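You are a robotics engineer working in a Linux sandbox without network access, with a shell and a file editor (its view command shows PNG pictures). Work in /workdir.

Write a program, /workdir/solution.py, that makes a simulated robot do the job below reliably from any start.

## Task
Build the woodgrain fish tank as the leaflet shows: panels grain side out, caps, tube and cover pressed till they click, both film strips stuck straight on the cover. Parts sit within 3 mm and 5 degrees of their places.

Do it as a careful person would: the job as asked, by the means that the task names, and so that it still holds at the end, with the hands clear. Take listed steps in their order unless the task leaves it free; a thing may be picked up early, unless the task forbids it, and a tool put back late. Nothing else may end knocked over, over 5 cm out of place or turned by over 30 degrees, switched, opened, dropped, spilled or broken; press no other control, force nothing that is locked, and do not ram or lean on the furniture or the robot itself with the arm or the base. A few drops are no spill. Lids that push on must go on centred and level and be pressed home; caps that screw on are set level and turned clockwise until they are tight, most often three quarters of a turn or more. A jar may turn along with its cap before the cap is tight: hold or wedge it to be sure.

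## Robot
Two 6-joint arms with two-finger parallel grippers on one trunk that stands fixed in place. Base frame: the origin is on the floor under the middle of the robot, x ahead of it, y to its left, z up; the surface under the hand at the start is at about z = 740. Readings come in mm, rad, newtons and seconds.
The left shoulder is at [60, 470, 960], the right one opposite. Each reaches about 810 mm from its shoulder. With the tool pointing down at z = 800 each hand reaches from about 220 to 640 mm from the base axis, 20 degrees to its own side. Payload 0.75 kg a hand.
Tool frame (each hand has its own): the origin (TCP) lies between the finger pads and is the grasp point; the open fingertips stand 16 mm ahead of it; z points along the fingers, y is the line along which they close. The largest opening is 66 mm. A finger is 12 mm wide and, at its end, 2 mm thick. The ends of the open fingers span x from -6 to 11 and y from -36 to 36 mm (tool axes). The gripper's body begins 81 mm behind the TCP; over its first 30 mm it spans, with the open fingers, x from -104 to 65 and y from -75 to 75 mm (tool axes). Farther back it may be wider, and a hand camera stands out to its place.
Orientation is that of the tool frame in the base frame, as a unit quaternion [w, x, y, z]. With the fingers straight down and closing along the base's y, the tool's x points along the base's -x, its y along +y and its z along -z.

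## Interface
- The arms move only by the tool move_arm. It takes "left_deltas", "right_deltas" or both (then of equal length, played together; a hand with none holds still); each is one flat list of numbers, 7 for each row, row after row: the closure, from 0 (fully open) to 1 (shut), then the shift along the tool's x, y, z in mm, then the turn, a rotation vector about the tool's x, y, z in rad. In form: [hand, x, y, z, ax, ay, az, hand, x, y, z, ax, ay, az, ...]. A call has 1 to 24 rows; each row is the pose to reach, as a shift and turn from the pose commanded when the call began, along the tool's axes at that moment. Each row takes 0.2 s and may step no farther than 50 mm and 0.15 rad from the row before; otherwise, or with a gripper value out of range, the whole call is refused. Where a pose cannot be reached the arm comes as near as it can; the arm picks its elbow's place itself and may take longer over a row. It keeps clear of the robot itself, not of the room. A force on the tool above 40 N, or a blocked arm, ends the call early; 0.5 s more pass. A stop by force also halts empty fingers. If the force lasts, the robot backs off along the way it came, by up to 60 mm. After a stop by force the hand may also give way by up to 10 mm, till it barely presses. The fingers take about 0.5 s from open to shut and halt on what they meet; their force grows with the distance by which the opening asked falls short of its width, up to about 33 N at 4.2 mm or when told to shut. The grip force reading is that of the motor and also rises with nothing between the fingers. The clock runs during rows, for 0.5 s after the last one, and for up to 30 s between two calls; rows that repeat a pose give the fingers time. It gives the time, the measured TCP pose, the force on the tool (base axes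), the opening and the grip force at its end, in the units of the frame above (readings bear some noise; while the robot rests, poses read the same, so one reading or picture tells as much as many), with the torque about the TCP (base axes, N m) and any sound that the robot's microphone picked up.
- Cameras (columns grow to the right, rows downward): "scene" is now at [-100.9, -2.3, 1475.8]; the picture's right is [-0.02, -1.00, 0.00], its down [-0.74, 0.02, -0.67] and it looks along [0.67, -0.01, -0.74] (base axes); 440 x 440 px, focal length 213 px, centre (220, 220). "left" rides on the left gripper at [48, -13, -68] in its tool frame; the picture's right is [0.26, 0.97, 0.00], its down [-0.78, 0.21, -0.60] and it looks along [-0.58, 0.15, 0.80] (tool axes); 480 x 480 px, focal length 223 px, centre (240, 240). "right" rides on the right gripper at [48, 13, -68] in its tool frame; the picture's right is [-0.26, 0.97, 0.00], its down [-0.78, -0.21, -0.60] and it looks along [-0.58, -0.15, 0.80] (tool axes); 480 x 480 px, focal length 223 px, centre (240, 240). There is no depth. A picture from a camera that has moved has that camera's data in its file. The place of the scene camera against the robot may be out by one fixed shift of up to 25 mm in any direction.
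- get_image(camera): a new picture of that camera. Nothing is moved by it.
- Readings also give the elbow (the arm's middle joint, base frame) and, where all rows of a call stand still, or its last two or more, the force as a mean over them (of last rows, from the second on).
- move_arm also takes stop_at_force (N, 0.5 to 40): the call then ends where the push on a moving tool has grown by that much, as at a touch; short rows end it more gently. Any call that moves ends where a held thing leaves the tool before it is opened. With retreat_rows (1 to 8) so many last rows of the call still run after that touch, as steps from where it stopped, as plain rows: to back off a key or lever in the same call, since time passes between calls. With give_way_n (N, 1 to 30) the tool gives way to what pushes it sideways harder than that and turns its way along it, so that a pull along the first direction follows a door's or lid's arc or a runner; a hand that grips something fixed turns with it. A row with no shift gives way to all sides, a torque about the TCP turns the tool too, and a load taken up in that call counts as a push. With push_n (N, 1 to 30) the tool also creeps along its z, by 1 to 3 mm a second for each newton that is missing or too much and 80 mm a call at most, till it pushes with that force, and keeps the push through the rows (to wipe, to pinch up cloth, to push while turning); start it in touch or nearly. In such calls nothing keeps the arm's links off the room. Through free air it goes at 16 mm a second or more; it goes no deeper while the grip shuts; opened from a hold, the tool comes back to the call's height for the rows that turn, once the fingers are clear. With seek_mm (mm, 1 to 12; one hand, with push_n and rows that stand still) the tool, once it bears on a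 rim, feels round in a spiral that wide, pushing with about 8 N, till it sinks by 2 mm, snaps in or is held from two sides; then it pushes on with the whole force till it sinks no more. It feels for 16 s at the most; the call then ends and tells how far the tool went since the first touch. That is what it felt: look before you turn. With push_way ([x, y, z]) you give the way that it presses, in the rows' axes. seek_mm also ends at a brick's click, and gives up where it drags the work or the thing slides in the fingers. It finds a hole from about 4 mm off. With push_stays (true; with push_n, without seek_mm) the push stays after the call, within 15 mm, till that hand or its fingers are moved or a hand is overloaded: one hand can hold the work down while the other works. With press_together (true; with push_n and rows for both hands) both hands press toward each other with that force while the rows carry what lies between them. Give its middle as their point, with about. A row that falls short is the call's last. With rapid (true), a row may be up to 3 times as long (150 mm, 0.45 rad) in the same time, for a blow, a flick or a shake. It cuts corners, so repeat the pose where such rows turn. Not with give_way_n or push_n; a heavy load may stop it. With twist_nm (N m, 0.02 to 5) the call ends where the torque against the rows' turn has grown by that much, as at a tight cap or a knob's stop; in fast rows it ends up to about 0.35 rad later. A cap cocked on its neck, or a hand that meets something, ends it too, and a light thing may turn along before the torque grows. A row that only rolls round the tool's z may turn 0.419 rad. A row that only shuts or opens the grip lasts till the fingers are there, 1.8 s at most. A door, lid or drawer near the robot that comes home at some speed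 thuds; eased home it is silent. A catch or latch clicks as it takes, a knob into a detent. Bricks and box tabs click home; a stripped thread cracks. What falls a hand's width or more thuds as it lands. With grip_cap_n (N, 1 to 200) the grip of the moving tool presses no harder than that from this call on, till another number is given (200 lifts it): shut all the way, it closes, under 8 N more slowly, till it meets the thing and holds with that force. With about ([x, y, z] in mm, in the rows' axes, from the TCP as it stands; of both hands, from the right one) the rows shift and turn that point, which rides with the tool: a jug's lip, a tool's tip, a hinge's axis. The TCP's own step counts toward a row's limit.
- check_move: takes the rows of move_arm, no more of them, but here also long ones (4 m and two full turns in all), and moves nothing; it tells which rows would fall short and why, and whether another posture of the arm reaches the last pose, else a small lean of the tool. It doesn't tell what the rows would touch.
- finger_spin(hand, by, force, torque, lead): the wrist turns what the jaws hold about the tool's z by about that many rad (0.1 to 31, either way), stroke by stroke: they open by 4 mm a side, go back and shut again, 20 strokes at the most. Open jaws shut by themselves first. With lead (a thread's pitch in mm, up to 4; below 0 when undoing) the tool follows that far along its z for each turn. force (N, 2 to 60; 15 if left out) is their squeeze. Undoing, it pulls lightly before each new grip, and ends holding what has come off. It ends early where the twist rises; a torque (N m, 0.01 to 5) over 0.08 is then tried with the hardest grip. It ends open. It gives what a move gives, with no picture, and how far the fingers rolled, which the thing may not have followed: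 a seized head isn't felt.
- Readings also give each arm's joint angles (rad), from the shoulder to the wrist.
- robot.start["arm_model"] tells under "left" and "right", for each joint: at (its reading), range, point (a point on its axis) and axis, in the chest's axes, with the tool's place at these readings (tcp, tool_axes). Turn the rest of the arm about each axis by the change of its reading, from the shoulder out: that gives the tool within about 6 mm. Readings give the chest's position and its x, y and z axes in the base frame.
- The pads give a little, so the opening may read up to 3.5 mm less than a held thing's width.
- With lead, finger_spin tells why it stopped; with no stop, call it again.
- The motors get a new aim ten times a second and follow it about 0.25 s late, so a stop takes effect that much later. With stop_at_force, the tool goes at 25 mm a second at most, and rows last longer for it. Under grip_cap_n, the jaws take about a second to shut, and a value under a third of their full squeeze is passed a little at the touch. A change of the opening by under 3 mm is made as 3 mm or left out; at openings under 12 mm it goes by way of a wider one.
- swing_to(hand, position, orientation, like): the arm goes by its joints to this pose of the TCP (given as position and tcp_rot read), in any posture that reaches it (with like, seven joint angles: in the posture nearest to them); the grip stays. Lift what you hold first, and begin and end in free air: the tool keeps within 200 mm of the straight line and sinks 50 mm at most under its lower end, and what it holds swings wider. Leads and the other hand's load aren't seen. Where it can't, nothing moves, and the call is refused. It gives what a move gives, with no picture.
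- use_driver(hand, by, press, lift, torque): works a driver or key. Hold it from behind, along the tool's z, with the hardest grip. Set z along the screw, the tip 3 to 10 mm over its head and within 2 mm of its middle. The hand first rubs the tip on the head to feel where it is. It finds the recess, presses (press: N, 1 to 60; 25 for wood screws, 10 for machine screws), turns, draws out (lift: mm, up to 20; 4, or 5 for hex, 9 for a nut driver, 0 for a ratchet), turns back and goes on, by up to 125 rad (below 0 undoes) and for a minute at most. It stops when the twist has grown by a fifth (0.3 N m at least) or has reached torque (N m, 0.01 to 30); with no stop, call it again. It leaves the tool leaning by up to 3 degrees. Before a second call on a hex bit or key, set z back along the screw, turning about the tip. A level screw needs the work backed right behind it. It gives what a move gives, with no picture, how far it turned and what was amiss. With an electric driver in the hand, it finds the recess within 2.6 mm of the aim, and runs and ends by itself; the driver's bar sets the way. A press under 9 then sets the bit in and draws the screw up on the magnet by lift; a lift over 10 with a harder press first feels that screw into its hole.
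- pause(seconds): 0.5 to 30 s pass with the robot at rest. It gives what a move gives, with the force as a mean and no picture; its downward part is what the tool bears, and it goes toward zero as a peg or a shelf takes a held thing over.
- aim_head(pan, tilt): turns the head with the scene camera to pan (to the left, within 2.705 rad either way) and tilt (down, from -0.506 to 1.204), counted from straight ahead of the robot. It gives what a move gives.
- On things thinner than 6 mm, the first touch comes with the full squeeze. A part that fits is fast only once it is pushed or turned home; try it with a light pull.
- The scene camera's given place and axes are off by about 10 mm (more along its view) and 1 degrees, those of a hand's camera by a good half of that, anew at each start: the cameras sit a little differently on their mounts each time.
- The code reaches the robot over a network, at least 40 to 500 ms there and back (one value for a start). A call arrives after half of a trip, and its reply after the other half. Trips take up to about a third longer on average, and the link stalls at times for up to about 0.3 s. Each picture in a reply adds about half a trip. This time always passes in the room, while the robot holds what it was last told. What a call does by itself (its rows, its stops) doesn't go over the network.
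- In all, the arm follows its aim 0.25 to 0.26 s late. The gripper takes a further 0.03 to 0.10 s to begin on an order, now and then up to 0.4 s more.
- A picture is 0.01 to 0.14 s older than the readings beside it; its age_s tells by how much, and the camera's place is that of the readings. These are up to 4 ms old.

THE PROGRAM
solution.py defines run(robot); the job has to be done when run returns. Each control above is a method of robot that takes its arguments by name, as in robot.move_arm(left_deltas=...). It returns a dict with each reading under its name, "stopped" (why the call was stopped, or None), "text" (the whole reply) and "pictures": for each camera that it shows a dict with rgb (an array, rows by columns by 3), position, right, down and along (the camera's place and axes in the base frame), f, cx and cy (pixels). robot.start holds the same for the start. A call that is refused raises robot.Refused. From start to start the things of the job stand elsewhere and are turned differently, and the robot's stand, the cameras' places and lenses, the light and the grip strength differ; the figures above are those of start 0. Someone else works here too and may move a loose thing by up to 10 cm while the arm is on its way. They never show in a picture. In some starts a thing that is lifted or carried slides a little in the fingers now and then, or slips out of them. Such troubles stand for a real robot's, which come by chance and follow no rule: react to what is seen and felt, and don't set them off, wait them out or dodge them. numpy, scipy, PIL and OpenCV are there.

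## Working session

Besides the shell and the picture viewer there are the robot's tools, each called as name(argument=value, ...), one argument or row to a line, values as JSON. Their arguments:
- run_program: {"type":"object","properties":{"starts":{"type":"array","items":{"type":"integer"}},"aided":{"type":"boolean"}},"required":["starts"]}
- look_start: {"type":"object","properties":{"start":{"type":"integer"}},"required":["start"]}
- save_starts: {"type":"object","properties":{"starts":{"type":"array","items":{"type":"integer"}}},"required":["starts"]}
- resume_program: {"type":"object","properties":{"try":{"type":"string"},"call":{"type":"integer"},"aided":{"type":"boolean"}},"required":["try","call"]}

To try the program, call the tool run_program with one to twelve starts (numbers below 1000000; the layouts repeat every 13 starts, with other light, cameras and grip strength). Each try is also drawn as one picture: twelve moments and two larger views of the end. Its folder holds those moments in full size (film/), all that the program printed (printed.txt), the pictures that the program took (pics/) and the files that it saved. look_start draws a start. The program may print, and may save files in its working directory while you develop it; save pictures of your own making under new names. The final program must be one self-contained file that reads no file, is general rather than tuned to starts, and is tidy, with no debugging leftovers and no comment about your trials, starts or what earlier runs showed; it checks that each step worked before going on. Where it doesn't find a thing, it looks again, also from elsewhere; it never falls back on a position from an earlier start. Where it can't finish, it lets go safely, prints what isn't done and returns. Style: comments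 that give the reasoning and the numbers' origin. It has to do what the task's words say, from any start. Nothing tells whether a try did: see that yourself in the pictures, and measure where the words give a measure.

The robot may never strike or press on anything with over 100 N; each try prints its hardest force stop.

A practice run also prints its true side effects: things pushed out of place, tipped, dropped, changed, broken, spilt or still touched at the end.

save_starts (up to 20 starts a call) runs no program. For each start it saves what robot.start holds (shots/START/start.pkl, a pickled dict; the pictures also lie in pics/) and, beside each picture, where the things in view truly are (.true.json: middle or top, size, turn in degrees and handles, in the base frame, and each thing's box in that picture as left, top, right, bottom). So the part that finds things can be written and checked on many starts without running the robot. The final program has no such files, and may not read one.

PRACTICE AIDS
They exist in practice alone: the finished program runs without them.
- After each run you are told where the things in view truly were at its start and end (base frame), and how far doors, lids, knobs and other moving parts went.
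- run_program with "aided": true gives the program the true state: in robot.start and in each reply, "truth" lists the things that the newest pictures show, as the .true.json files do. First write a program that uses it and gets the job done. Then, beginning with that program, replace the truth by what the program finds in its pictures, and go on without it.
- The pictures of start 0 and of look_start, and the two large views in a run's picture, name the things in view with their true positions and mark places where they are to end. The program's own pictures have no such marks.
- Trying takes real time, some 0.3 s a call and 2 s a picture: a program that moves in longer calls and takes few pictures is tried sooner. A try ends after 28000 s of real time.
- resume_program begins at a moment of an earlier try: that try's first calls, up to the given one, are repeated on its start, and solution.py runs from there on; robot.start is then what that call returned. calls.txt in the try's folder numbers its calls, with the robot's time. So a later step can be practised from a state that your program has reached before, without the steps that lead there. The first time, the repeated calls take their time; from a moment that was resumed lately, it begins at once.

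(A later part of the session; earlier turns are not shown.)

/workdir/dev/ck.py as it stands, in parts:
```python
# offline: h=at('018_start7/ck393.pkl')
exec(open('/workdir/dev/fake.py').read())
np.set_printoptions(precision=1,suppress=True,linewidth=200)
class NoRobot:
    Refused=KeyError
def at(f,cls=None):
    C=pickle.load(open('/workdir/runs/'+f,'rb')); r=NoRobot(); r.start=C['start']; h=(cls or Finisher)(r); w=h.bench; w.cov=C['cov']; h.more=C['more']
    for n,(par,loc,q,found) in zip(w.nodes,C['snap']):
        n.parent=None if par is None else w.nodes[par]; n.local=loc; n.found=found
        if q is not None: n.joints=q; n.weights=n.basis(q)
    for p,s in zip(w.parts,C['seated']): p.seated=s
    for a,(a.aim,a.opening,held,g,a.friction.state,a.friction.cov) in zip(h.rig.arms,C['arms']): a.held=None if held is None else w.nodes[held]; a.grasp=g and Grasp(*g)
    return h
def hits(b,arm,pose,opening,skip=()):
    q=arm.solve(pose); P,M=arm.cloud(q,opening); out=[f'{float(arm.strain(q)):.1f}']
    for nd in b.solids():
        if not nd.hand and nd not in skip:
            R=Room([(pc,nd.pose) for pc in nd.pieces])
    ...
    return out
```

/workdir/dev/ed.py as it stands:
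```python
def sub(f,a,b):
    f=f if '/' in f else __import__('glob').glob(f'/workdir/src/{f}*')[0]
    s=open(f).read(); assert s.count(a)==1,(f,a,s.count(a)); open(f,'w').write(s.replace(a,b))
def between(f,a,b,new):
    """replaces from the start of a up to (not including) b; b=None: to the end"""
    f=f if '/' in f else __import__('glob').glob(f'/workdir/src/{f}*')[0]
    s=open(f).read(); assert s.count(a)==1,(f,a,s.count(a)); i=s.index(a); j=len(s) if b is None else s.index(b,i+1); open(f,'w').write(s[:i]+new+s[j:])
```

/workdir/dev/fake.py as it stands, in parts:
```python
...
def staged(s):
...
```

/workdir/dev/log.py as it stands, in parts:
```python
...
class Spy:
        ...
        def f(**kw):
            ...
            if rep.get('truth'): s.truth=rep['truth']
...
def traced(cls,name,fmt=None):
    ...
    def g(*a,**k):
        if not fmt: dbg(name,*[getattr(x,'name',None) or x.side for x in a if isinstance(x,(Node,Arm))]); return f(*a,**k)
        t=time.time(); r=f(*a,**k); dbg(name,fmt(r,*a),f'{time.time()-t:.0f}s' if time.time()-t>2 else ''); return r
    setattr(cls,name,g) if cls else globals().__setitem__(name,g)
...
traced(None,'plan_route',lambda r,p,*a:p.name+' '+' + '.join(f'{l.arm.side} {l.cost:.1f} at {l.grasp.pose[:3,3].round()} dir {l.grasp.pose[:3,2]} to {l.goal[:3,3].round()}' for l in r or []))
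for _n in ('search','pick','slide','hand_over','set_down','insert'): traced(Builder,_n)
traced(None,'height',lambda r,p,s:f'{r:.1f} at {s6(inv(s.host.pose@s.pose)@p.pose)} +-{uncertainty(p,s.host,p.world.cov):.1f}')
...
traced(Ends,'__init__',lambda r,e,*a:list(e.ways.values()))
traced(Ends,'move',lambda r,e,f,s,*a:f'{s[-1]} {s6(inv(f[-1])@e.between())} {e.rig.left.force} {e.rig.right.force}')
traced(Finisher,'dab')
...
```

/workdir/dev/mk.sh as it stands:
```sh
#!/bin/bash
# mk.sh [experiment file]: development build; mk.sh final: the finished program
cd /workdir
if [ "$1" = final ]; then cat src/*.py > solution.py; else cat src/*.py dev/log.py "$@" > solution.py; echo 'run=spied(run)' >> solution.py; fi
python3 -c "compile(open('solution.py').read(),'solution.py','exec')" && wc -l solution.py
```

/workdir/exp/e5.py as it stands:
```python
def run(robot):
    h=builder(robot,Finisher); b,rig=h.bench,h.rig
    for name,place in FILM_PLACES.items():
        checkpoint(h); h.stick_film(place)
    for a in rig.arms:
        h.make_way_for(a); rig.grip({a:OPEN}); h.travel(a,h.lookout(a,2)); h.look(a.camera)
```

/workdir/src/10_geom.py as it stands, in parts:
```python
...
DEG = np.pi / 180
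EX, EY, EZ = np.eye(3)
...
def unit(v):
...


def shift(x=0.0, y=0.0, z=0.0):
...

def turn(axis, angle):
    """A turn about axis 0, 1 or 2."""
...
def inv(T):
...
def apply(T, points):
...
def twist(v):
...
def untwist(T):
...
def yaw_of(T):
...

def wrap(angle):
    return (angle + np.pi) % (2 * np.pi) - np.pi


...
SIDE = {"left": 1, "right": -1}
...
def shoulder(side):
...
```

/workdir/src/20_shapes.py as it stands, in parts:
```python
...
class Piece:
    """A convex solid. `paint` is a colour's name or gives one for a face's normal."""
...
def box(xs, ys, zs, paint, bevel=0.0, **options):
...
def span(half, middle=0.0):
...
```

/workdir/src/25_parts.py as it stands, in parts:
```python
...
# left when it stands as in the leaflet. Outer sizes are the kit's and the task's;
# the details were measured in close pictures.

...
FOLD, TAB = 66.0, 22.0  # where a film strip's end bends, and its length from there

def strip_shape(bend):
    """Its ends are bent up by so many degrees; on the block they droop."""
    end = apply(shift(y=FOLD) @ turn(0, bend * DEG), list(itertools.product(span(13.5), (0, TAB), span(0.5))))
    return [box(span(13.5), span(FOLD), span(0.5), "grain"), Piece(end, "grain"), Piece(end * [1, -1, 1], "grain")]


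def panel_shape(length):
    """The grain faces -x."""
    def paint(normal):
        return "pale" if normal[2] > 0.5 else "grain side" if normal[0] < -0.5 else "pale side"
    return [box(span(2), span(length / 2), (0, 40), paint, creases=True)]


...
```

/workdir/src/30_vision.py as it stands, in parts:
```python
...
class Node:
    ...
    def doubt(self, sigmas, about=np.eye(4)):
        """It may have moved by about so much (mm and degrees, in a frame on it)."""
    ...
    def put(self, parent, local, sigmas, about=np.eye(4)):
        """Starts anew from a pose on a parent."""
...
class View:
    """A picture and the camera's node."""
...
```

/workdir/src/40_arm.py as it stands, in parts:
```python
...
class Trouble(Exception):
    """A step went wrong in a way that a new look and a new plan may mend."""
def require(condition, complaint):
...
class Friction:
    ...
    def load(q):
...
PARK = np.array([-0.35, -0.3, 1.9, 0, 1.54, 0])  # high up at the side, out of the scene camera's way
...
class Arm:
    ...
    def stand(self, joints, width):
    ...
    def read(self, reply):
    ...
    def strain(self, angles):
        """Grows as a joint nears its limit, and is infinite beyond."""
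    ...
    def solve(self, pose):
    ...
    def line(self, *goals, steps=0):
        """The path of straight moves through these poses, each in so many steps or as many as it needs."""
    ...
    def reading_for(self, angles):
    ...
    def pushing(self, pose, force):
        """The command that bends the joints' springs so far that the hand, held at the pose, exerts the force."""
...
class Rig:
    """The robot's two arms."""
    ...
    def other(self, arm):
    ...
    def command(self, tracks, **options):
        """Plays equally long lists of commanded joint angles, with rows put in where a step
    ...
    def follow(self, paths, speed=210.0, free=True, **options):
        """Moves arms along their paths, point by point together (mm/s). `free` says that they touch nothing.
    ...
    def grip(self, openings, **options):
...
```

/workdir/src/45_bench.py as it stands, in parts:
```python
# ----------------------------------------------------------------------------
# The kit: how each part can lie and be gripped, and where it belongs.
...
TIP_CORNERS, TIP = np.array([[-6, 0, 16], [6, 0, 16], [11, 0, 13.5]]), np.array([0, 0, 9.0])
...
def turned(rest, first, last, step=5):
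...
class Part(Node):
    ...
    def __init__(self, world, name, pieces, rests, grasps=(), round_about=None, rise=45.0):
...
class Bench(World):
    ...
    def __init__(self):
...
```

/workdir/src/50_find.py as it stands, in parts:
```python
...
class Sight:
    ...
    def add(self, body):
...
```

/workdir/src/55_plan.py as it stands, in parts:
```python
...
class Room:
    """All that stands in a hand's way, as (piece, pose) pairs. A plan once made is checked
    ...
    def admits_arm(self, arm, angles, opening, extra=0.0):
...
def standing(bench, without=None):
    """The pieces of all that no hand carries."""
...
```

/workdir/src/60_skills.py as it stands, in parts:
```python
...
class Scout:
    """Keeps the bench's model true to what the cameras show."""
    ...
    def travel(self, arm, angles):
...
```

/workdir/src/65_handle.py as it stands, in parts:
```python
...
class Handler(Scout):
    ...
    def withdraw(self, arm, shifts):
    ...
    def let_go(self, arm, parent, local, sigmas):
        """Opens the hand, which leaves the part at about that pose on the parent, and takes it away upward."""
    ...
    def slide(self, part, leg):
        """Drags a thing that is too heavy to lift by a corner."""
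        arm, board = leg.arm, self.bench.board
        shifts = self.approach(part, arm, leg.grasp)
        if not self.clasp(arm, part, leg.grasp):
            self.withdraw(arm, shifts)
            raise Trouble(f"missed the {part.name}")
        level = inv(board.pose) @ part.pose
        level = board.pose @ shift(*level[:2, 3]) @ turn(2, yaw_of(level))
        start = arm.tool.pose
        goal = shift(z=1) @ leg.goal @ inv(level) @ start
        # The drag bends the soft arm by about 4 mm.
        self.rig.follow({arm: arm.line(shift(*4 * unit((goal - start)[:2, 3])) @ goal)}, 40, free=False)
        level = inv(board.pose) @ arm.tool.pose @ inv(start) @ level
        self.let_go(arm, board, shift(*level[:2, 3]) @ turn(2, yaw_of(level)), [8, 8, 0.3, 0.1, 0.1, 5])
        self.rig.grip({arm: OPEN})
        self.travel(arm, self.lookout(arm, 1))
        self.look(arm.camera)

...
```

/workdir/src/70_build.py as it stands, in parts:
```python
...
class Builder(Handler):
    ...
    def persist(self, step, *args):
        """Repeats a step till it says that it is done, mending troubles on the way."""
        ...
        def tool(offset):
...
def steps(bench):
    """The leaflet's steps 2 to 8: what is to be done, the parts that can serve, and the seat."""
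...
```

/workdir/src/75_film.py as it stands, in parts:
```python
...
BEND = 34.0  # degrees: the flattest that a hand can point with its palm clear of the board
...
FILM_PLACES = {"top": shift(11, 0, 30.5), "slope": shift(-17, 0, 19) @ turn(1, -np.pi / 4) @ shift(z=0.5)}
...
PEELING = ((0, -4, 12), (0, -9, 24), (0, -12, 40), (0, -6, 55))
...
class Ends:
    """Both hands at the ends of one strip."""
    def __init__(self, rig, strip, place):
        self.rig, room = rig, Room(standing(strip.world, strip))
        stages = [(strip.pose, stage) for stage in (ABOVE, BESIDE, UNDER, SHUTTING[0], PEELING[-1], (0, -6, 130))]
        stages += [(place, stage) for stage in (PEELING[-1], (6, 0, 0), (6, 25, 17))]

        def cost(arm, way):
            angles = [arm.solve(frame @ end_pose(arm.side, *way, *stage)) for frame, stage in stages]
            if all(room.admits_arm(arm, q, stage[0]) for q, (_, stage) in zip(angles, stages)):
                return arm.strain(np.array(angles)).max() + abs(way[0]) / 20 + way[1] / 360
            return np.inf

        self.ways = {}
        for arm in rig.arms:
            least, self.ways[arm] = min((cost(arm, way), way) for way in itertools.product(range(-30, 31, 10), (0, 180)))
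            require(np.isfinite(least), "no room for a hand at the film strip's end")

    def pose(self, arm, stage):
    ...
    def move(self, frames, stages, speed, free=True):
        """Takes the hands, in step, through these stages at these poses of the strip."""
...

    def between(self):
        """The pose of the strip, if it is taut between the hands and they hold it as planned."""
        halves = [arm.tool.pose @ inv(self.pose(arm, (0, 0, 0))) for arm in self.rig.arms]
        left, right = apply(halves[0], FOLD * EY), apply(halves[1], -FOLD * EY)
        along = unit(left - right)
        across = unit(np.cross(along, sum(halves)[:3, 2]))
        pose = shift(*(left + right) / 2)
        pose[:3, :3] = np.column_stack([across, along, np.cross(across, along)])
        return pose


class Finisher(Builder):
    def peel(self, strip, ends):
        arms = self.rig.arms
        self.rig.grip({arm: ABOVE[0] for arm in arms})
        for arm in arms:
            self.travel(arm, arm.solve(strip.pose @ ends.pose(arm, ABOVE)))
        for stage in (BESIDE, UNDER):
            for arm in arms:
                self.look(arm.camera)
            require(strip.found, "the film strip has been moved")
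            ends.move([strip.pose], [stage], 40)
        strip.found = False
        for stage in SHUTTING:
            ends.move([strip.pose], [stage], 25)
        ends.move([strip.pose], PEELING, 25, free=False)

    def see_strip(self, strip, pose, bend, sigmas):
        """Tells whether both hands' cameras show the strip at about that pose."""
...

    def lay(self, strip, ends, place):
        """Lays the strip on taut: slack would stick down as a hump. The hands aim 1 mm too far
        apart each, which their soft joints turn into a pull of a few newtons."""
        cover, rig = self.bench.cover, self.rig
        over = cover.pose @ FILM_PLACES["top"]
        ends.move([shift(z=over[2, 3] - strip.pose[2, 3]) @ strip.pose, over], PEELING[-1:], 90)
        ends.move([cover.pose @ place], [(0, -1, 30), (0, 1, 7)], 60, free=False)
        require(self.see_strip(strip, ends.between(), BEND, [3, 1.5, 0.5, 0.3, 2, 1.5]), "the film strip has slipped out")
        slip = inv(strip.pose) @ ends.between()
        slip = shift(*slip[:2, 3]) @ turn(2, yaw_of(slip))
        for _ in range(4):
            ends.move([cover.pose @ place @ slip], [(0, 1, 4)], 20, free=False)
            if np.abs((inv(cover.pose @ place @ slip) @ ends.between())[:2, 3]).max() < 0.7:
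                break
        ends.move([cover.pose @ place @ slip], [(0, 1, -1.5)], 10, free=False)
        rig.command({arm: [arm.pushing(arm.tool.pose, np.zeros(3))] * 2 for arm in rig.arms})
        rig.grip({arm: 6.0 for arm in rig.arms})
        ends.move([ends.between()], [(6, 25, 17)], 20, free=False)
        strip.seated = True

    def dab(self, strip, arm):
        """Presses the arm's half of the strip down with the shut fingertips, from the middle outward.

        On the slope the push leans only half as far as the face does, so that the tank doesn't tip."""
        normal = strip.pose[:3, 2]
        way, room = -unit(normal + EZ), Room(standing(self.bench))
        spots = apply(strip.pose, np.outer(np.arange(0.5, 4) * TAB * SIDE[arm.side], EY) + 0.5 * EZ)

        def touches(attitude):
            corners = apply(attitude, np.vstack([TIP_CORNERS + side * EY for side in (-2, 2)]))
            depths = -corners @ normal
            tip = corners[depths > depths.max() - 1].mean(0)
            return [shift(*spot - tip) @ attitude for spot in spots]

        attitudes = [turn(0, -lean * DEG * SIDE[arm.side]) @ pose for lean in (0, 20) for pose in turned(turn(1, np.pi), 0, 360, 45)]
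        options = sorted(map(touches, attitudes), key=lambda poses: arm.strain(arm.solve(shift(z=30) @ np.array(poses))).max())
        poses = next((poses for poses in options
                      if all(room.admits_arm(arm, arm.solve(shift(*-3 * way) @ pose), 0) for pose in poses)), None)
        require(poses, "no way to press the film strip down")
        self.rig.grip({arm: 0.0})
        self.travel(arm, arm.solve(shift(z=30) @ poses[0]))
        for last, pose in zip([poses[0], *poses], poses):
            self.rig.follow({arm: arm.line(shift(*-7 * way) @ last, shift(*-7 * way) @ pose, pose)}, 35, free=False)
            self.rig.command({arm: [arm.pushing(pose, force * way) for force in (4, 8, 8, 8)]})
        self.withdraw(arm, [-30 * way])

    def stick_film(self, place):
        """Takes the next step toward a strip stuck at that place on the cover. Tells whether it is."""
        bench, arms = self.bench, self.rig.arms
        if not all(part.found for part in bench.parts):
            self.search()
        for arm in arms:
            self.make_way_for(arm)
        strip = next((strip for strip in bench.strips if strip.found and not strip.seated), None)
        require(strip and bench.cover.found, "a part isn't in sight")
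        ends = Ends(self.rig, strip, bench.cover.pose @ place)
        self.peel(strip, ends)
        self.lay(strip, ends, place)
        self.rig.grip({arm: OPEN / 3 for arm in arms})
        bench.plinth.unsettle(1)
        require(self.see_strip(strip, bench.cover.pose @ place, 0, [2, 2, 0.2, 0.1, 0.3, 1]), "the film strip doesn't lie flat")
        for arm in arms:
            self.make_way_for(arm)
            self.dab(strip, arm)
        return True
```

View /workdir/v/a.png

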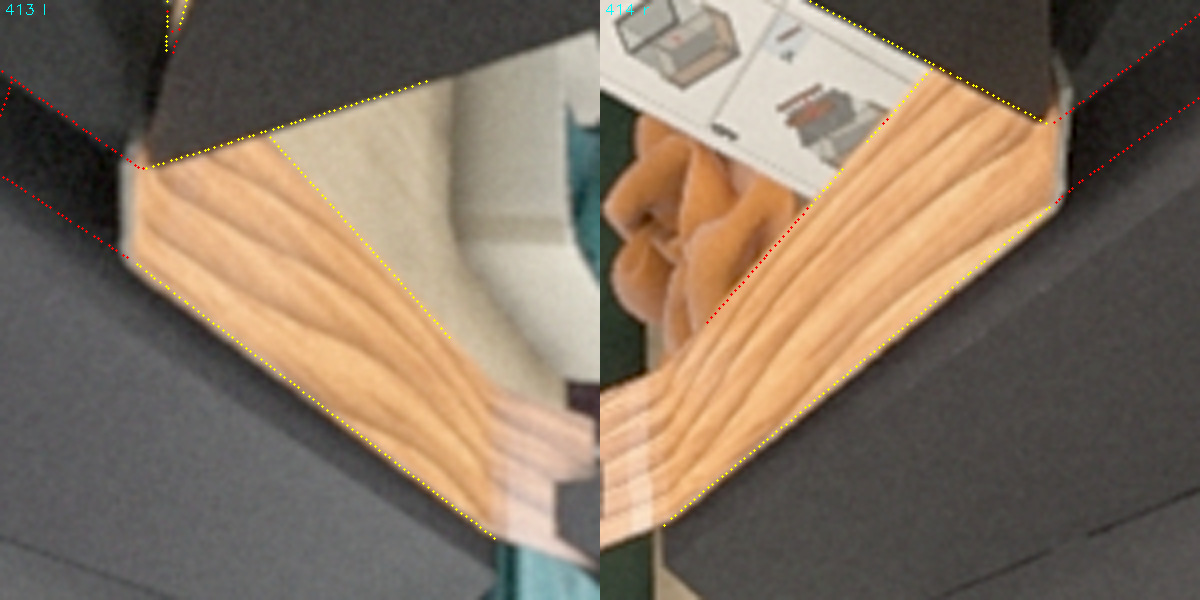

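```bash
cd /workdir && python3 - <<'E'
exec(open('/workdir/dev/ck.py').read())
h=at('018_start7/ck393.pkl'); b=h.bench
for nm,pl in FILM_PLACES.items():
  for a in h.rig.arms:
    for lean in (0,15,30):
        P=np.array([[shift(*apply(b.cover.pose@pl,[0,y*SIDE[a.side],0])+z*EZ)@turn(0,-lean*DEG*SIDE[a.side])@pose@shift(z=-16) for y in (11,77) for z in (0,30)] for pose in turned(turn(1,np.pi),0,360,45)])
        print(nm,a.side,lean,a.strain(a.solve(P)).max(1), a.solve(P)[0,1])
E
```

```text
top left 0 [inf inf inf inf inf inf inf inf] [ 0.8  1.1  0.2 -0.   1.9  0.8]
top left 15 [inf inf inf inf inf inf inf inf] [0.7 1.1 0.2 0.2 1.7 0.7]
top left 30 [0.1 0.1 0.1 1.6 0.4 0.1 0.1 0.1] [0.6 0.7 0.9 0.4 1.2 0.5]
top right 0 [inf inf inf inf inf inf inf inf] [0.8 1.1 0.2 0.  1.9 0.8]
top right 15 [inf inf inf inf inf inf inf inf] [0.8 1.1 0.2 0.2 1.7 0.8]
top right 30 [inf inf inf inf inf inf inf inf] [0.7 1.1 0.2 0.4 1.5 0.8]
slope left 0 [inf inf inf inf inf inf inf inf] [ 0.8  1.1  0.2 -0.   1.9  0.8]
slope left 15 [0.3 0.3 0.3 inf 0.3 0.3 0.3 0.3] [0.7 0.8 0.7 0.2 1.4 0.7]
slope left 30 [0.  0.  0.  1.2 0.5 0.  0.  0. ] [0.7 0.6 1.1 0.5 1.1 0.5]
slope right 0 [inf inf inf inf inf inf inf inf] [0.9 1.1 0.2 0.  1.9 0.9]
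slope right 15 [inf inf inf inf inf inf inf inf] [0.8 1.1 0.2 0.2 1.7 0.8]
slope right 30 [0.3 0.3 0.3 0.3 0.3 inf 0.3 0.3] [0.7 0.8 0.7 0.4 1.2 0.7]
```

```bash
cd /workdir && python3 - <<'E'
exec(open('/workdir/dev/ed.py').read())
between('25','def strip_shape','def panel_shape','''def strip_shape(bend):
    """Its grained face. The ends are bent up by so many degrees; on the block they droop."""
    end = apply(shift(y=FOLD) @ turn(0, bend * DEG), list(itertools.product(span(13.5), (0, TAB), (0.2, 0.5))))
    return [box(span(13.5), span(FOLD), (0.2, 0.5), "grain"), Piece(end, "grain"), Piece(end * [1, -1, 1], "grain")]


''')
sub('75','for lean in (0, 20) for pose','for lean in (25, 40) for pose')
between('75','    def lay(','    def dab(','''    def lay(self, strip, ends, place):
        """Lays the strip on taut: slack would stick down as a hump. The hands aim 1 mm too far apart
        each, which their soft joints turn into a pull of a few newtons. Till it is pressed it comes
        off again easily, so one that has slid in the fingers and lies askew is laid anew."""
        cover, rig, aim = self.bench.cover, self.rig, place @ ends.offset
        over = cover.pose @ FILM_PLACES["top"]
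        ends.move([shift(z=over[2, 3] - strip.pose[2, 3]) @ strip.pose, over], PEELING[-1:], 90)
        ends.move([cover.pose @ aim], [(0, -1, 30)], 60)
        for _ in range(3):
            ends.move([cover.pose @ aim], [(0, 1, 9)], 30, free=False)
            require(self.see_strip(strip, ends.between(), BEND, [3, 0, 1, 0.3, 2, 1.5]), "the film strip has slipped out")
            for _ in range(3):
                ends.move([cover.pose @ aim], [(0, 1, 4)], 20, free=False)
                if np.abs((inv(cover.pose @ aim) @ ends.between())[:2, 3]).max() < 0.7:
                    break
            ends.move([cover.pose @ aim], [(0, 1, -1)], 10, free=False)
            self.see_strip(strip, cover.pose @ place, BEND, [3, 0, 0.3, 0.1, 0.3, 1.5])
            miss = flattened(inv(place) @ strip.local)
            if abs(miss[0, 3]) + FOLD * abs(yaw_of(miss)) < 2.2:
                break
            ends.move([cover.pose @ aim], [(0, 0, 9)], 15, free=False)
            aim = aim @ inv(miss)
        rig.command({arm: [arm.pushing(arm.tool.pose, np.zeros(3))] * 2 for arm in rig.arms})
        rig.grip({arm: 6.0 for arm in rig.arms})
        ends.move([ends.between()], [(6, 25, 17)], 20, free=False)
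        strip.seated = True

''')
sub('75','''        ends.move([strip.pose], PEELING, 25, free=False)
''','''        ends.offset = flattened(inv(strip.pose) @ ends.between())
        for stage in PEELING:
            ends.move([strip.pose], [stage], 25, free=False)
        self.bench.block.doubt([4, 2, 0, 0, 0, 2])
''')
sub('75','''        self.ways = {}
''','''        self.ways, self.offset = {}, np.eye(4)  # offset: how far from the planned spots the fingers shut
''')
sub('10','''def wrap(angle)''','''def flattened(T):
    """What of a pose lies in the plane of x and y."""
    return shift(*T[:2, 3]) @ turn(2, yaw_of(T))


def wrap(angle)''')
sub('65','''        level = inv(board.pose) @ part.pose
        level = board.pose @ shift(*level[:2, 3]) @ turn(2, yaw_of(level))
        start = arm.tool.pose
''','''        start, level = arm.tool.pose, board.pose @ flattened(inv(board.pose) @ part.pose)
''')
sub('65','''        level = inv(board.pose) @ arm.tool.pose @ inv(start) @ level
        self.let_go(arm, board, shift(*level[:2, 3]) @ turn(2, yaw_of(level)), [8, 8, 0.3, 0.1, 0.1, 5])''','''        self.let_go(arm, board, flattened(inv(board.pose) @ arm.tool.pose @ inv(start) @ level), [8, 8, 0.3, 0.1, 0.1, 5])''')
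# for the resumed test only: the block is still a Fixture in the old checkpoint
sub('75',"        self.bench.block.doubt([4, 2, 0, 0, 0, 2])\n","        for other in self.bench.strips:\n            other.doubt([0 if other.seated else 3] * 2 + [0] * 4)\n")
sub('/workdir/dev/log.py',"{e.rig.right.force}')","{e.rig.right.force} {[(*map(int,t[\"centre\"]),t[\"tilt\"]) for t in e.rig.robot.truth or [] if \"strip\" in t[\"name\"]]}')")
E
dev/mk.sh exp/e5.py; grep -n "wrap(" src/*.py
```

```text
2216 solution.py
src/10_geom.py:81:def wrap(angle):
```

resume_program(
  try="018_start7",
  call=392,
  aided=true,
)

```text
start 7: the program ran to its end; ended at 1061 s after 153 calls; force stops 0; side effects: none; picture: runs/025_start7/film.png
truly, at the start (base frame, mm): fish tank plinth middle [531.0, 50.0, 777.0], turned -94.0 degrees; long woodgrain panel middle [394.0, 330.0, 777.0], turned -90.0 degrees; long woodgrain panel middle [432.0, 330.0, 777.0], turned -90.0 degrees; short woodgrain panel middle [318.0, 330.0, 777.0], turned -90.0 degrees; short woodgrain panel middle [356.0, 330.0, 777.0], turned -90.0 degrees; small clear tank middle [537.0, 320.0, 809.0], turned -90.0 degrees; small tank hood middle [572.0, -307.0, 764.0], turned -83.0 degrees; small woodgrain film strip middle [310.0, 50.0, 772.0], turned -90.0 degrees; small woodgrain film strip middle [365.0, 50.0, 772.0], turned -90.0 degrees; corner cap middle [276.0, -162.0, 758.0], turned -51.0 degrees; corner cap middle [478.0, -156.0, 758.0], turned 42.0 degrees; corner cap middle [544.0, -163.0, 758.0], turned 115.0 degrees; corner cap middle [501.0, -98.0, 758.0], turned -176.0 degrees; lamp tube middle [335.0, -250.0, 768.0], turned -90.0 degrees; light cover middle [417.0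, -250.0, 764.0], turned -90.0 degrees; waxed film block middle [338.0, 50.0, 761.0], turned -90.0 degrees
truly, at the end (base frame, mm): fish tank plinth middle [460.0, 30.0, 777.0], turned -91.0 degrees; long woodgrain panel middle [393.0, 31.0, 777.0], turned -91.0 degrees; short woodgrain panel middle [459.0, -76.0, 777.0], turned 0.0 degrees; short woodgrain panel middle [461.0, 137.0, 777.0], turned 179.0 degrees; small clear tank middle [460.0, 30.0, 817.0], turned -91.0 degrees; small tank hood middle [461.0, 31.0, 887.0], turned -91.0 degrees; small woodgrain film strip middle [500.0, 32.0, 912.0], turned -91.0 degrees; small woodgrain film strip middle [473.0, 31.0, 900.0], turned -90.0 degrees; corner cap middle [526.0, -78.0, 807.0], turned -13.0 degrees; corner cap middle [394.0, 138.0, 807.0], turned -170.0 degrees; corner cap middle [391.0, -77.0, 807.0], turned 111.0 degrees; light cover middle [491.0, 31.0, 896.0], turned -91.0 degrees; wooden tube rest middle [336.0, -250.0, 761.0], turned -90.0 degrees; waxed film block middle [337.0, 50.0, 761.0], turned -90.0 degrees; green project board middle [445.0, 50.0, 744.0], turned -90.0 degrees; wooden panel stand middle [375.0, 330.0, 758.0], turned -90.0 degrees
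calls 546 pics 30 real 412 in calls 401
```

```bash
cd /workdir && tar czf bak/04.tgz src dev exp; sed 's/  */ /g; s/finger\* [0-9./]* \?//g' runs/025_start7/dbg.txt | grep 'see_strip\|TROUBLE\|(0, -[49]\|(0, -12\|(0, 1, -1)\|film strip [0-9]\|>>' | cut -c1-170; python3 - <<'E'
import pickle
D=pickle.load(open('/workdir/runs/025_start7/log.pkl','rb'))
for i,e in enumerate(D['log']):
    r=e['rep']
    if e['name']=='move_arm' and i>425:
        for k,v in e['kw'].items():
            if len(v)==28 and abs(v[-4])>0.5: print(i+1,r[k[:-6]+'force'],end='; ')
E
```

```text
[409] move (0, -4, 12) [-0.1 -0.2 10.1 0.6 0.1 -0.6] [-1.6 2.4 0.2] [-0.2 -1.6 -2. ] [(310, 50, 785, 0), (365, 50, 772, 0)] 4s
[410] move (0, -9, 24) [-0.4 1.2 23. -0.6 -0. -0.7] [ 0.4 -0.1 -0.7] [ 0.5 1.3 -0.9] [(310, 51, 792, 0), (365, 50, 772, 0)] 4s
[411] move (0, -12, 40) [ 0.2 -0. 38.7 0.5 -0.1 -0.8] [ 2.2 -1.3 -0.8] [ 0.2 1.4 -2. ] [(311, 50, 803, 1), (365, 50, 772, 0)] 4s
[418] see_strip True [-1.2 0.3 11. -0.3 2.7 -0.4] 2s
[422] move (0, 1, -1) [-1.5 0.4 0.7 -0.5 0.3 -0.8] [ 1.9 -2.7 2.4] [2.7 2.9 1.5] [(498, 31, 918, 0), (365, 50, 772, 0)] 5s
[424] see_strip True [-1.6 -0. 0.4 0.1 0.1 -0.3] 3s
[430] see_strip True [-1.2 0.6 -0.1 -0. -0.3 -0.4] 
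[470] move (0, -4, 12) [ 0.9 -0.3 11.2 1.3 -0. -0.2] [ 1.4 -1. -0.5] [ 1.9 0.6 -1.8] [(497, 30, 912, 0), (365, 50, 786, 0)] 4s
[471] move (0, -9, 24) [ 0.3 0.1 23.8 0.7 0.1 0. ] [ 0.2 -1.3 -1.2] [ 0.3 1. -0.7] [(497, 30, 912, 0), (364, 51, 792, 0)] 4s
[472] move (0, -12, 40) [ 0.3 0.5 40.5 1.1 -0. -0.2] [-1.1 0.9 -0.6] [ 0.1 -0.5 -1.2] [(497, 30, 912, 0), (364, 51, 806, 2)] 4s
[480] look l 0.77/201 film strip 0.51/49
[481] see_strip True [-2.7 -1.6 11.6 0.4 1.3 -0.8] 2s
[485] move (0, 1, -1) [-1.9 -1.2 1.4 0.4 0.1 -0.6] [-0.3 -1.4 -1.8] [ 1.5 3.7 -0.6] [(497, 30, 912, 0), (463, 29, 904, 46)] 3s
[487] see_strip True [-3.4 0. 1. -0.1 -0.3 -0.6] 4s
[490] look l 0.74/207 plinth 0.12/8 film strip 0.53/47
[491] see_strip True [-2.4 -0.6 13. -0.3 1.7 -0.5] 2s
[495] move (0, 1, -1) [-0.3 -0. 1.6 -0.2 -0.2 -0.7] [ 1.1 -3.3 0.1] [ 1.2 3.7 -1.4] [(497, 30, 912, 0), (466, 30, 907, 46)] 4s
[497] see_strip True [ 2. -0. 0.2 -0. -0.2 0.3] 3s
[500] look l 0.80/205 plinth 0.38/8 film strip 0.60/50
[501] see_strip True [-2.4 -1.2 13.2 0.5 1.4 -0.8] 2s
[505] move (0, 1, -1) [-0.7 -0.9 0.8 0.1 0.1 -0.6] [ 0.3 -2.7 -0.7] [ 1.1 2.5 -0.1] [(497, 30, 912, 0), (465, 29, 905, 46)] 4s
[507] look r 0.87/230 film strip 0.66/56
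[507] see_strip True [-1.1 -0. 0.3 0. -0.5 0. ] 3s
[513] see_strip True [-1.1 0.9 0. -0. -0.4 0.2] 
435 [6.1, -3.7, 11.2]; 437 [3.1, -1.7, 9.0]; 439 [1.7, -1.7, 5.8]; 441 [3.6, -2.1, 8.7]; 447 [-1.9, -0.6, 9.0]; 449 [6.3, 5.4, 12.4]; 451 [0.4, 1.8, 11.7]; 453 [4.2, 3.6, 11.9]; 467 [-0.8, 0.5, -0.7]; 467 [1.2, 1.1, -1.2]; 469 [1.1, -3.2, -0.9]; 469 [1.2, 3.4, 0.4]; 499 [-1.0, -3.5, -1.0]; 499 [1.4, 1.8, 0.7]; 519 [-3.5, -1.0, 8.0]; 521 [-4.1, 0.7, 5.3]; 523 [-2.6, -0.6, 5.9]; 525 [0.0, -0.8, 5.0]; 531 [-1.8, 2.4, 8.5]; 533 [-1.2, 1.1, 6.7]; 535 [-4.4, 0.3, 5.5]; 537 [-2.5, 0.7, 5.6]; 
```

```bash
cd /workdir && sed 's/  */ /g' runs/025_start7/dbg.txt | grep '(0, 1,\|(0, -1, 30\|(0, 0, 1)\|(6, 25' | sed 's/\[(.*//; s/move //' | cut -c1-120
```

```text
[408] (0, 0, 1) [-0.3 0.2 1.8 0.3 -0.2 -0.7] [ 1.7 -1.7 -1.3] [-0.8 -0.5 -0.2] 
[415] (0, -1, 30) [-1. 0.1 29.2 0.3 0.2 -0.6] [ 1.2 -2.2 0.2] [-3.2 0.5 -1.8] 
[416] (0, 1, 9) [-1.7 0.1 9.4 -0.3 0.3 -0.4] [ 0.5 -2.3 0. ] [-1.4 1.8 0.8] 
[419] (0, 1, 4) [-2.1 0.4 4.8 -0.9 0.2 -0.9] [ 4. -4.5 0.1] [ 0.3 2.9 -1. ] 
[420] (0, 1, 4) [-2. 0.3 4.3 -0.2 0.1 -1. ] [ 2. -2.9 0.3] [-1.1 2. -0.6] 
[421] (0, 1, 4) [-2.5 0.4 4. -0.3 0.1 -0.9] [ 1.8 -2.5 0.2] [-0.1 3.2 -1.7] 
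[422] (0, 1, -1) [-1.5 0.4 0.7 -0.5 0.3 -0.8] [ 1.9 -2.7 2.4] [2.7 2.9 1.5] 
[427] (6, 25, 17) [-0.2 -0.6 18.7 -0.5 0. 0.6] [-0.1 -0.3 -1.4] [ 2.3 -0.1 -0.4] 
[469] (0, 0, 1) [ 0.4 -0.4 2.4 0.7 -0. 0. ] [ 1.1 -3.2 -0.9] [1.2 3.4 0.4] 
[478] (0, -1, 30) [ 1. 0.5 30.5 -0.3 -0.3 0. ] [ 1.3 -0.3 -1.2] [0.7 1. 0.7] 
[479] (0, 1, 9) [-1.7 -1.1 9.6 0.8 -0. -0.2] [ 0.1 -2.7 -1.6] [-0.5 1.5 -0.6] 
[482] (0, 1, 4) [-1.9 -1.1 5.7 0.2 0.2 -0.3] [ 0.5 -4.4 -0.7] [ 1.4 2.9 -0.2] 
[483] (0, 1, 4) [-1.2 -1.3 6.6 1.1 -0.1 -0.3] [ 1. -4.1 -0.9] [0.8 3.6 0.2] 
[484] (0, 1, 4) [-2.5 -0.2 6.5 0.1 0.1 -0.3] [-0.3 -2.5 -0.9] [-1.1 2.5 -0.7] 
[485] (0, 1, -1) [-1.9 -1.2 1.4 0.4 0.1 -0.6] [-0.3 -1.4 -1.8] [ 1.5 3.7 -0.6] 
[489] (0, 1, 9) [-2. -0.1 11.2 -0.1 0.1 -0.4] [-0.1 -3.1 -0.9] [0.7 4. 0.2] 
[492] (0, 1, 4) [-1.5 -0.3 6.1 0.1 -0. -1.1] [ 1.6 -4.2 0.3] [ 0.3 3.3 -0.2] 
[493] (0, 1, 4) [-2.1 -0.4 5.8 0.3 0.1 -0.8] [ 0.6 -2.1 -0.7] [-0.6 2.7 -2.8] 
[494] (0, 1, 4) [-1.6 -0.1 6.3 0. 0. -0.9] [-0.7 -4. -1.3] [0.3 3. 0.9] 
[495] (0, 1, -1) [-0.3 -0. 1.6 -0.2 -0.2 -0.7] [ 1.1 -3.3 0.1] [ 1.2 3.7 -1.4] 
[499] (0, 1, 9) [-0.1 -0.9 11.6 0.9 -0.2 -0.7] [-1. -3.5 -1. ] [1.4 1.8 0.7] 
[502] (0, 1, 4) [-1.9 -0.9 6.4 0.4 0. -0.6] [ 0.4 -4.3 -1.7] [1.3 4.5 0.1] 
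[503] (0, 1, 4) [-2.2 0.4 6.4 -0.4 -0. -0.6] [-1. -1.6 0.5] [-0.8 3.6 -0.7] 
[504] (0, 1, 4) [-1.5 -0.2 6. -0.1 -0. -0.8] [-0.3 -3.2 -0.4] [-0.6 3.8 -0.6] 
[505] (0, 1, -1) [-0.7 -0.9 0.8 0.1 0.1 -0.6] [ 0.3 -2.7 -0.7] [ 1.1 2.5 -0.1] 
[510] (6, 25, 17) [-0.5 -0.5 19.4 0.5 0.1 0.4] [-0.4 0.4 -1.4] [ 1.9 1.5 -1.3] 
```

```bash
cd /workdir && python3 - <<'E'
exec(open('/workdir/dev/ed.py').read())
between('10','def wrap(angle)','# -------','')
between('75','    def between(self)','class Finisher','''    def halves(self):
        """Where the strip would be by each hand, if that holds it as planned."""
        return [arm.tool.pose @ inv(self.pose(arm, (0, 0, 0))) for arm in self.rig.arms]

    def between(self):
        """The pose of the strip when it is taut between the hands."""
        halves = self.halves()
        left, right = apply(halves[0], FOLD * EY), apply(halves[1], -FOLD * EY)
        along = unit(left - right)
        across = unit(np.cross(along, sum(halves)[:3, 2]))
        pose = shift(*(left + right) / 2)
        pose[:3, :3] = np.column_stack([across, along, np.cross(across, along)])
        return pose

    def lower(self, frame, heights):
        """Brings the strip down taut, as slack would stick as a hump. Each hand aims 1.8 mm farther out
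        than it is, for a pull of about 2 N. That also bends the arms aside, which each step trims out."""
        for height in heights:
            left, right = self.halves()
            out = (left - right)[:3, 3] @ frame[:3, 1] / 2 + 1.8
            self.move([frame @ twist(self.trim)], [(0, out, height)], 20, free=False)
            if height > 0:
                self.trim -= 0.6 * untwist(inv(frame @ shift(z=height)) @ self.between())


''')
sub('75','''        self.ways, self.offset = {}, np.eye(4)  # offset: how far from the planned spots the fingers shut
''','''        self.offset = np.eye(4)  # how far from the planned spots the fingers shut
        self.ways, self.trim = {}, np.zeros(6)
''')
between('75','        """Lays the strip on taut','        cover, rig, aim','''        """Till it is pressed, a strip comes off again easily; so one that lies askew is laid anew."""
''')
sub('75','''            ends.move([cover.pose @ aim], [(0, 1, 9)], 30, free=False)
''','''            ends.lower(cover.pose @ aim, (14, 10))
''')
between('75','''            for _ in range(3):
                ends.move([cover.pose @ aim], [(0, 1, 4)]''','            self.see_strip(strip, cover.pose @ place, BEND','''            ends.lower(cover.pose @ aim, (7, 4.5, 2.5, -1))
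''')
sub('75','''            ends.move([cover.pose @ aim], [(0, 0, 9)], 15, free=False)
''','''            ends.move([cover.pose @ aim], [(0, -2, 18)], 15, free=False)
''')
sub('75','''            if abs(miss[0, 3]) + FOLD * abs(yaw_of(miss)) < 2.2:
                break
''','''            if last or abs(miss[0, 3]) + FOLD * abs(yaw_of(miss)) < 2.2:
                break
''')
sub('75','''        for _ in range(3):
            ends.lower''','''        for last in (False, False, True):
            ends.lower''')
between('75','    def dab(self','    def stick_film','''    def dab(self, strip, arm):
        """Presses the arm's half of the strip down with the shut fingertips, from the middle outward.

        On the slope the push leans only half as far as the face does, so that the tank doesn't tip."""
        way, poses = -unit(strip.pose[:3, 2] + EZ), touches(strip, arm)
        self.rig.grip({arm: 0.0})
        self.travel(arm, arm.solve(shift(z=25) @ poses[0]))
        for last, pose in zip([poses[0], *poses], poses):
            self.rig.follow({arm: arm.line(shift(*-7 * way) @ last, shift(*-7 * way) @ pose, pose)}, 35, free=False)
            self.rig.command({arm: [arm.pushing(pose, force * way) for force in (4, 8, 8, 8)]})
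        self.withdraw(arm, [-25 * way])

''')
sub('75','''class Finisher(Builder):''','''def touches(strip, arm):
    """Poses in which the shut fingertips touch the arm's half of the strip, every 22 mm."""
    room = Room(standing(strip.world))
    spots = apply(strip.pose, np.outer(np.arange(0.5, 4) * TAB * SIDE[arm.side], EY) + 0.5 * EZ)

    def poses_with(attitude):
        corners = apply(attitude, np.vstack([TIP_CORNERS + side * EY for side in (-2, 2)]))
        depths = -corners @ strip.pose[:3, 2]
        return np.array([shift(*spot - corners[depths > depths.max() - 1].mean(0)) @ attitude for spot in spots])

    def strain(poses):
        return arm.strain(arm.solve(shift(z=25) @ poses)).max()

    # Straight down, the hands don't reach so high; they lean toward their shoulders.
    axis = unit(np.cross(EZ, shoulder(arm.side) - spots[0]))
    attitudes = [twist([0, 0, 0, *lean * DEG * axis]) @ pose for lean in (25, 40) for pose in turned(turn(1, np.pi), 0, 360, 45)]
    for poses in sorted(map(poses_with, attitudes), key=strain):
        if np.isfinite(strain(poses)) and all(room.admits_arm(arm, q, 0) for q in arm.solve(shift(z=3) @ poses)):
            return poses
    raise Trouble("no way to press the film strip down")


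class Finisher(Builder):''')
E
dev/mk.sh exp/e5.py; cat > /tmp/st.py <<'E'
exec(open('/workdir/dev/ck.py').read())
import time
seen=set()
for s in range(13):
    b,rig,head=staged(s); key=tuple(b.board.pose[:2,3].round(-1)); print(s,b.board.pose[:2,3].round(),end=' | ')
    if key[0] in seen: continue
    seen.add(key[0]); print()
    for name,parts,seat in steps(b):
        p=next(p for p in parts if not p.seated); p.put(seat.host,seat.pose,np.ones(6)); p.seated=p.found=True
    for x in (20,35,50,65):
        row=[]
        for y in (-60,-25,15,50,85):
            b.plinth.put(b.board,shift(x,y-b.board.pose[1,3]),np.ones(6)); r=''
            for k,pl in enumerate(FILM_PLACES.values()):
                try: e=Ends(rig,b.strips[k],b.cover.pose@pl); r+=str(max(abs(w[0]) for w in e.ways.values())//10)
                except Trouble: r+='-'
            st=b.strips[0]; sv=(st.parent,st.local); st.parent,st.local=b.cover,FILM_PLACES['top']
            for a in rig.arms:
                try: touches(st,a); r+='d'
                except Trouble: r+='-'
            st.parent,st.local=sv; row.append(r)
        print('   x',x,*row)
E
python3 /tmp/st.py
```

```text
2229 solution.py
0 [445.   0.] | 
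   x 20 1-dd 01dd 01dd 1-dd --dd
   x 35 1-dd 00dd 00dd 1-dd 1-dd
   x 50 0-dd 00dd 00dd 0-dd 01d-
   x 65 01dd 00dd 00dd 01dd 10d-
1 [491.  48.] | 
   x 20 2-dd 1-dd 01dd 01dd 11d-
   x 35 1--d 1-dd 00dd 10dd 11d-
   x 50 11-d 0-dd 10dd 10d- 11d-
   x 65 11-d 11-d 10dd 10d- 21d-
2 [445.  50.] | 3 [495.   0.] | 
   x 20 1-dd 01dd 01dd 1-dd 2-d-
   x 35 1--d 00dd 00dd 1-d- 1-d-
   x 50 1--d 10dd 10dd 1-d- 11d-
   x 65 11-d 10-d 10dd 11d- 20d-
4 [445. 100.] | 5 [445. 100.] | 6 [495.   0.] | 7 [445.  50.] | 8 [495.  50.] | 9 [443.  44.] | 10 [445.  50.] | 11 [445.  50.] | 12 [495.   0.] | 
```

```bash
cd /workdir && for r in 016_start7 018_start2; do cat runs/$r/printed.txt | tail -3 | cut -c1-200; grep -n "left the tool" runs/$r/dbg.txt | cut -c1-260; done; grep -l "left the tool" runs/*/dbg.txt
```

```text
<run_path>.Trouble: stopped on the way

calls 477 pics 137 real 996 in calls 909
343:[477]   >> stopped in row 4 (right hand): the held thing left the tool; the commanded pose is now the measured one | stopped in row 4 (right hand): the held thing left the tool; the commanded pose is now the measured one
<run_path>.Trouble: a part isn't in sight

calls 405 pics 142 real 945 in calls 855
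235:[287]   >> stopped in row 6 (left hand): the held thing left the tool; the commanded pose is now the measured one | stopped in row 6 (left hand): the held thing left the tool; the commanded pose is now the measured one
runs/016_start7/dbg.txt
runs/018_start2/dbg.txt
```

```bash
cd /workdir && python3 - <<'E'
import pickle,numpy as np
np.set_printoptions(precision=2,suppress=True,linewidth=200)
for run,n,s,nm in (('016_start7',477,'right','cover'),('018_start2',287,'left','clear tank')):
    D=pickle.load(open(f'/workdir/runs/{run}/log.pkl','rb'))
    for i in range(n-5,min(n+2,len(D['log']))+1):
        e=D['log'][i-1]; r=e['rep']
        print(i,e['name'][:4],r.get('clock'),r.get(s+'_position'),r.get(s+'_width'),r.get(s+'_gripper_force'),r.get(s+'_force'),[(t['centre'],t['yaw'],t['tilt']) for t in r.get('truth') or [] if nm in t['name']],[l for l in r['text'].split('\n') if 'heard' in l])
    print(np.array(D['log'][n-1]['kw'][s+'_deltas']).reshape(-1,7)[:6])
E
```

```text
472 move 870.0 [427.0, -272.4, 773.9] 65.5 0.2 [-1.3, -1.1, -0.8] [([417.0, -250.0, 764.0], -90.0, 0)] []
473 move 871.4 [427.7, -272.0, 774.9] 65.5 0.0 [1.4, 0.4, -1.5] [([417.0, -250.0, 764.0], -90.0, 0)] []
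474 move 873.1 [427.7, -272.0, 775.1] 55.2 32.8 [0.2, -0.4, 0.5] [([418.0, -250.0, 764.0], -90.0, 0)] []
475 move 875.1 [425.4, -273.2, 820.0] 55.2 32.7 [-0.2, 0.0, -1.0] [([417.0, -251.0, 808.0], -90.0, 0)] []
476 get_ None None None None None [([417.0, -251.0, 808.0], -90.0, 0)] []
477 move 877.0 [451.1, -264.3, 920.2] 0.0 23.5 [-0.1, -0.4, -2.6] [([436.0, -251.0, 764.0], -96.0, 0)] []
[[  1.    25.71   5.73 -22.27  -0.06   0.01  -0.06]
 [  1.    48.21  10.36 -40.67  -0.1    0.03  -0.11]
 [  1.    70.6   12.94 -59.49  -0.15   0.04  -0.17]
 [  1.    95.15  22.21 -65.76  -0.16   0.06  -0.2 ]
 [  1.   100.97  33.26 -47.86  -0.12   0.05  -0.17]
 [  1.   118.54  43.23 -39.24  -0.1    0.06  -0.17]]
282 move 639.9 [478.2, 324.8, 933.7] 21.1 0.0 [-0.2, 0.2, -0.8] [([537.0, 320.0, 809.0], -90.0, 0)] []
283 move 642.6 [478.4, 323.6, 858.6] 21.1 0.1 [-3.6, 0.9, -0.8] [([537.0, 320.0, 809.0], -90.0, 0)] []
284 move 644.6 [478.4, 323.5, 858.8] 2.7 33.7 [-1.7, 0.6, 0.2] [([537.0, 320.0, 809.0], -90.0, 0)] []
285 move 647.2 [476.5, 324.9, 925.7] 2.7 32.7 [3.3, -0.9, -3.1] [([534.0, 321.0, 874.0], -90.0, 2)] []
286 get_ None None None None None [([534.0, 321.0, 874.0], -90.0, 2)] []
287 move 650.7 [475.8, 214.8, 961.7] 0.0 25.9 [-1.0, 1.1, -0.2] [([435.0, 270.0, 826.0], -84.0, 10)] []
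288 move 652.6 [476.7, 214.3, 961.6] 21.1 0.1 [0.9, -0.2, 0.6] [([435.0, 270.0, 826.0], -84.0, 10)] []
289 move 656.7 [328.1, 445.5, 1066.9] 21.1 0.0 [0.2, 0.4, 0.0] [([435.0, 270.0, 826.0], -84.0, 10)] []
[[   1.     -6.66   -1.53  -30.5    -0.06   -0.01    0.01]
 [   1.    -26.18    4.04  -44.81   -0.1    -0.02    0.02]
 [   1.    -49.27    7.76  -17.03   -0.06   -0.01    0.01]
 [   1.    -77.06    9.16   -8.32   -0.05   -0.01    0.  ]
 [   1.   -104.8     8.41    0.55   -0.05   -0.01   -0.  ]
 [   1.   -132.37    5.57    9.52   -0.05   -0.02   -0.01]]
```

```bash
cd /workdir && cat dev/lib.py | head -12; cat > dev/dry.py <<'E'
# the real planner with ideal motion and perfect knowledge
exec(open('/workdir/dev/ck.py').read())
import time,types
EV=[]
def follow(s,paths,*a,**k):
    for arm,p in paths.items():
        if not np.isfinite(arm.strain(np.array(p))).all(): EV.append('!limit')
        arm.stand(arm.reading_for(p[-1]),arm.width); arm.aim=arm.tool.joints
    return True
def command(s,tracks,**k):
    for arm in tracks: arm.stand(arm.tool.joints,max(arm.opening,arm.grasp.width if arm.held else 0))
    return True
Rig.follow,Rig.command=follow,command; Arm.feels=lambda s,g: True
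Scout.look=lambda s,c: types.SimpleNamespace(supports={})
def press(s,a): s.rig.clicks+=1
Builder.press=press
def see_strip(s,strip,pose,bend,sig): strip.pieces,strip.found=strip_shape(bend),True; strip.put(s.bench.cover,inv(s.bench.cover.pose)@pose,sig); return True
Finisher.see_strip=see_strip
def tr(n,f):
    g=getattr(Finisher,n)
    def w(*a,**k):
        EV.append(f(*a)); r=g(*a,**k)
        for x in a[0].rig.arms: command(None,[x])
        return r
    setattr(Finisher,n,w)
tr('pick',lambda s,p,a,g:p.name.split()[-1][:3]+a.side[0].upper()); tr('slide',lambda s,p,l:'slide'); tr('hand_over',lambda *a:'>ho'); tr('set_down',lambda *a:'>set'); tr('peel',lambda *a:'film')
def ti(s,*a): Exception.__init__(s,*a); EV.append(f'!{a[0]}')
Trouble.__init__=ti
def dry(layout):
    b,rig,head=staged(layout); r=NoRobot(); r.start=rig.robot.start; h=Finisher(r); h.bench,h.rig,h.head=b,rig,head
    h.lenses={a:View(r.start['pictures'][a.side],a.camera) for a in rig.arms}
    for a in rig.arms:
        b.cov[a.tool.states,a.tool.states]*=0.01; a.aim=PARK
    EV.clear(); return h
E
cat > /tmp/t.py <<'E'
exec(open('/workdir/dev/dry.py').read())
Handler.watch=lambda s,a,*x: None
for s in map(int,sys.argv[1].split(',')):
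  for x,y in ((20,15),(35,15),(35,-10)):
    h=dry(s); b=h.bench; t=time.time()
    b.plinth.put(b.board,shift(x,y-b.board.pose[1,3]),np.ones(6))
    try:
        for name,parts,seat in steps(b): h.persist(h.advance,parts,seat)
        for pl in FILM_PLACES.values(): h.persist(h.stick_film,pl)
    except Trouble: pass
    print(s,x,y,*[k for k,_ in itertools.groupby(EV)],f'{time.time()-t:.0f}s',flush=True)
E
export OMP_NUM_THREADS=1; python3 /tmp/t.py 0,1,2 > /tmp/a.txt 2>&1 & python3 /tmp/t.py 3,5,6 > /tmp/b.txt 2>&1; wait; cat /tmp/a.txt /tmp/b.txt
```

```text
import os; os.environ['OPENBLAS_NUM_THREADS']='1'
import pickle,glob,sys,time,os
for _f in sorted(glob.glob('/workdir/src/*.py')): exec(open(_f).read())
np.set_printoptions(precision=2, suppress=True, linewidth=170)
def campose(p):
    T=np.eye(4); T[:3,:3]=Rotation.from_matrix(np.array([p['right'],p['down'],p['along']]).T).as_matrix(); T[:3,3]=p['position']; return T
NOM={'left':twist([47.5,-12.6,-68,*(np.array([-31.2,-24.0,72.37])*DEG)]),'right':twist([47.6,12.6,-68,*(np.array([-25.66,-33.38,100.8])*DEG)])}
def load(r): return pickle.load(open((glob.glob(f'/workdir/runs/{r}/log.pkl') or glob.glob(f'/workdir/runs/{r}*/log.pkl'))[0],'rb'))
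def show6(T): return untwist(T)*[1,1,1,1/DEG,1/DEG,1/DEG]
def overlay(world,view,rgb,bodies,scale=2,crop=None,gamma=.7,flip=True,spacing=None,text=''):
    m=world.marks(view,bodies,spacing or max(6./scale,1))
    im=(255*(rgb[...,::-1]/255.)**gamma).astype(np.uint8)
Traceback (most recent call last):
  File "/tmp/t.py", line 9, in <module>
    for pl in FILM_PLACES.values(): h.persist(h.stick_film,pl)
                                    ~~~~~~~~~^^^^^^^^^^^^^^^^^
  File "<string>", line 95, in persist
  File "<string>", line 171, in stick_film
  File "<string>", line 113, in search
  File "<string>", line 44, in __init__
AttributeError: 'types.SimpleNamespace' object has no attribute 'camera'
Traceback (most recent call last):
  File "/tmp/t.py", line 9, in <module>
    for pl in FILM_PLACES.values(): h.persist(h.stick_film,pl)
                                    ~~~~~~~~~^^^^^^^^^^^^^^^^^
  File "<string>", line 95, in persist
  File "<string>", line 171, in stick_film
  File "<string>", line 113, in search
  File "<string>", line 44, in __init__
AttributeError: 'types.SimpleNamespace' object has no attribute 'camera'
```

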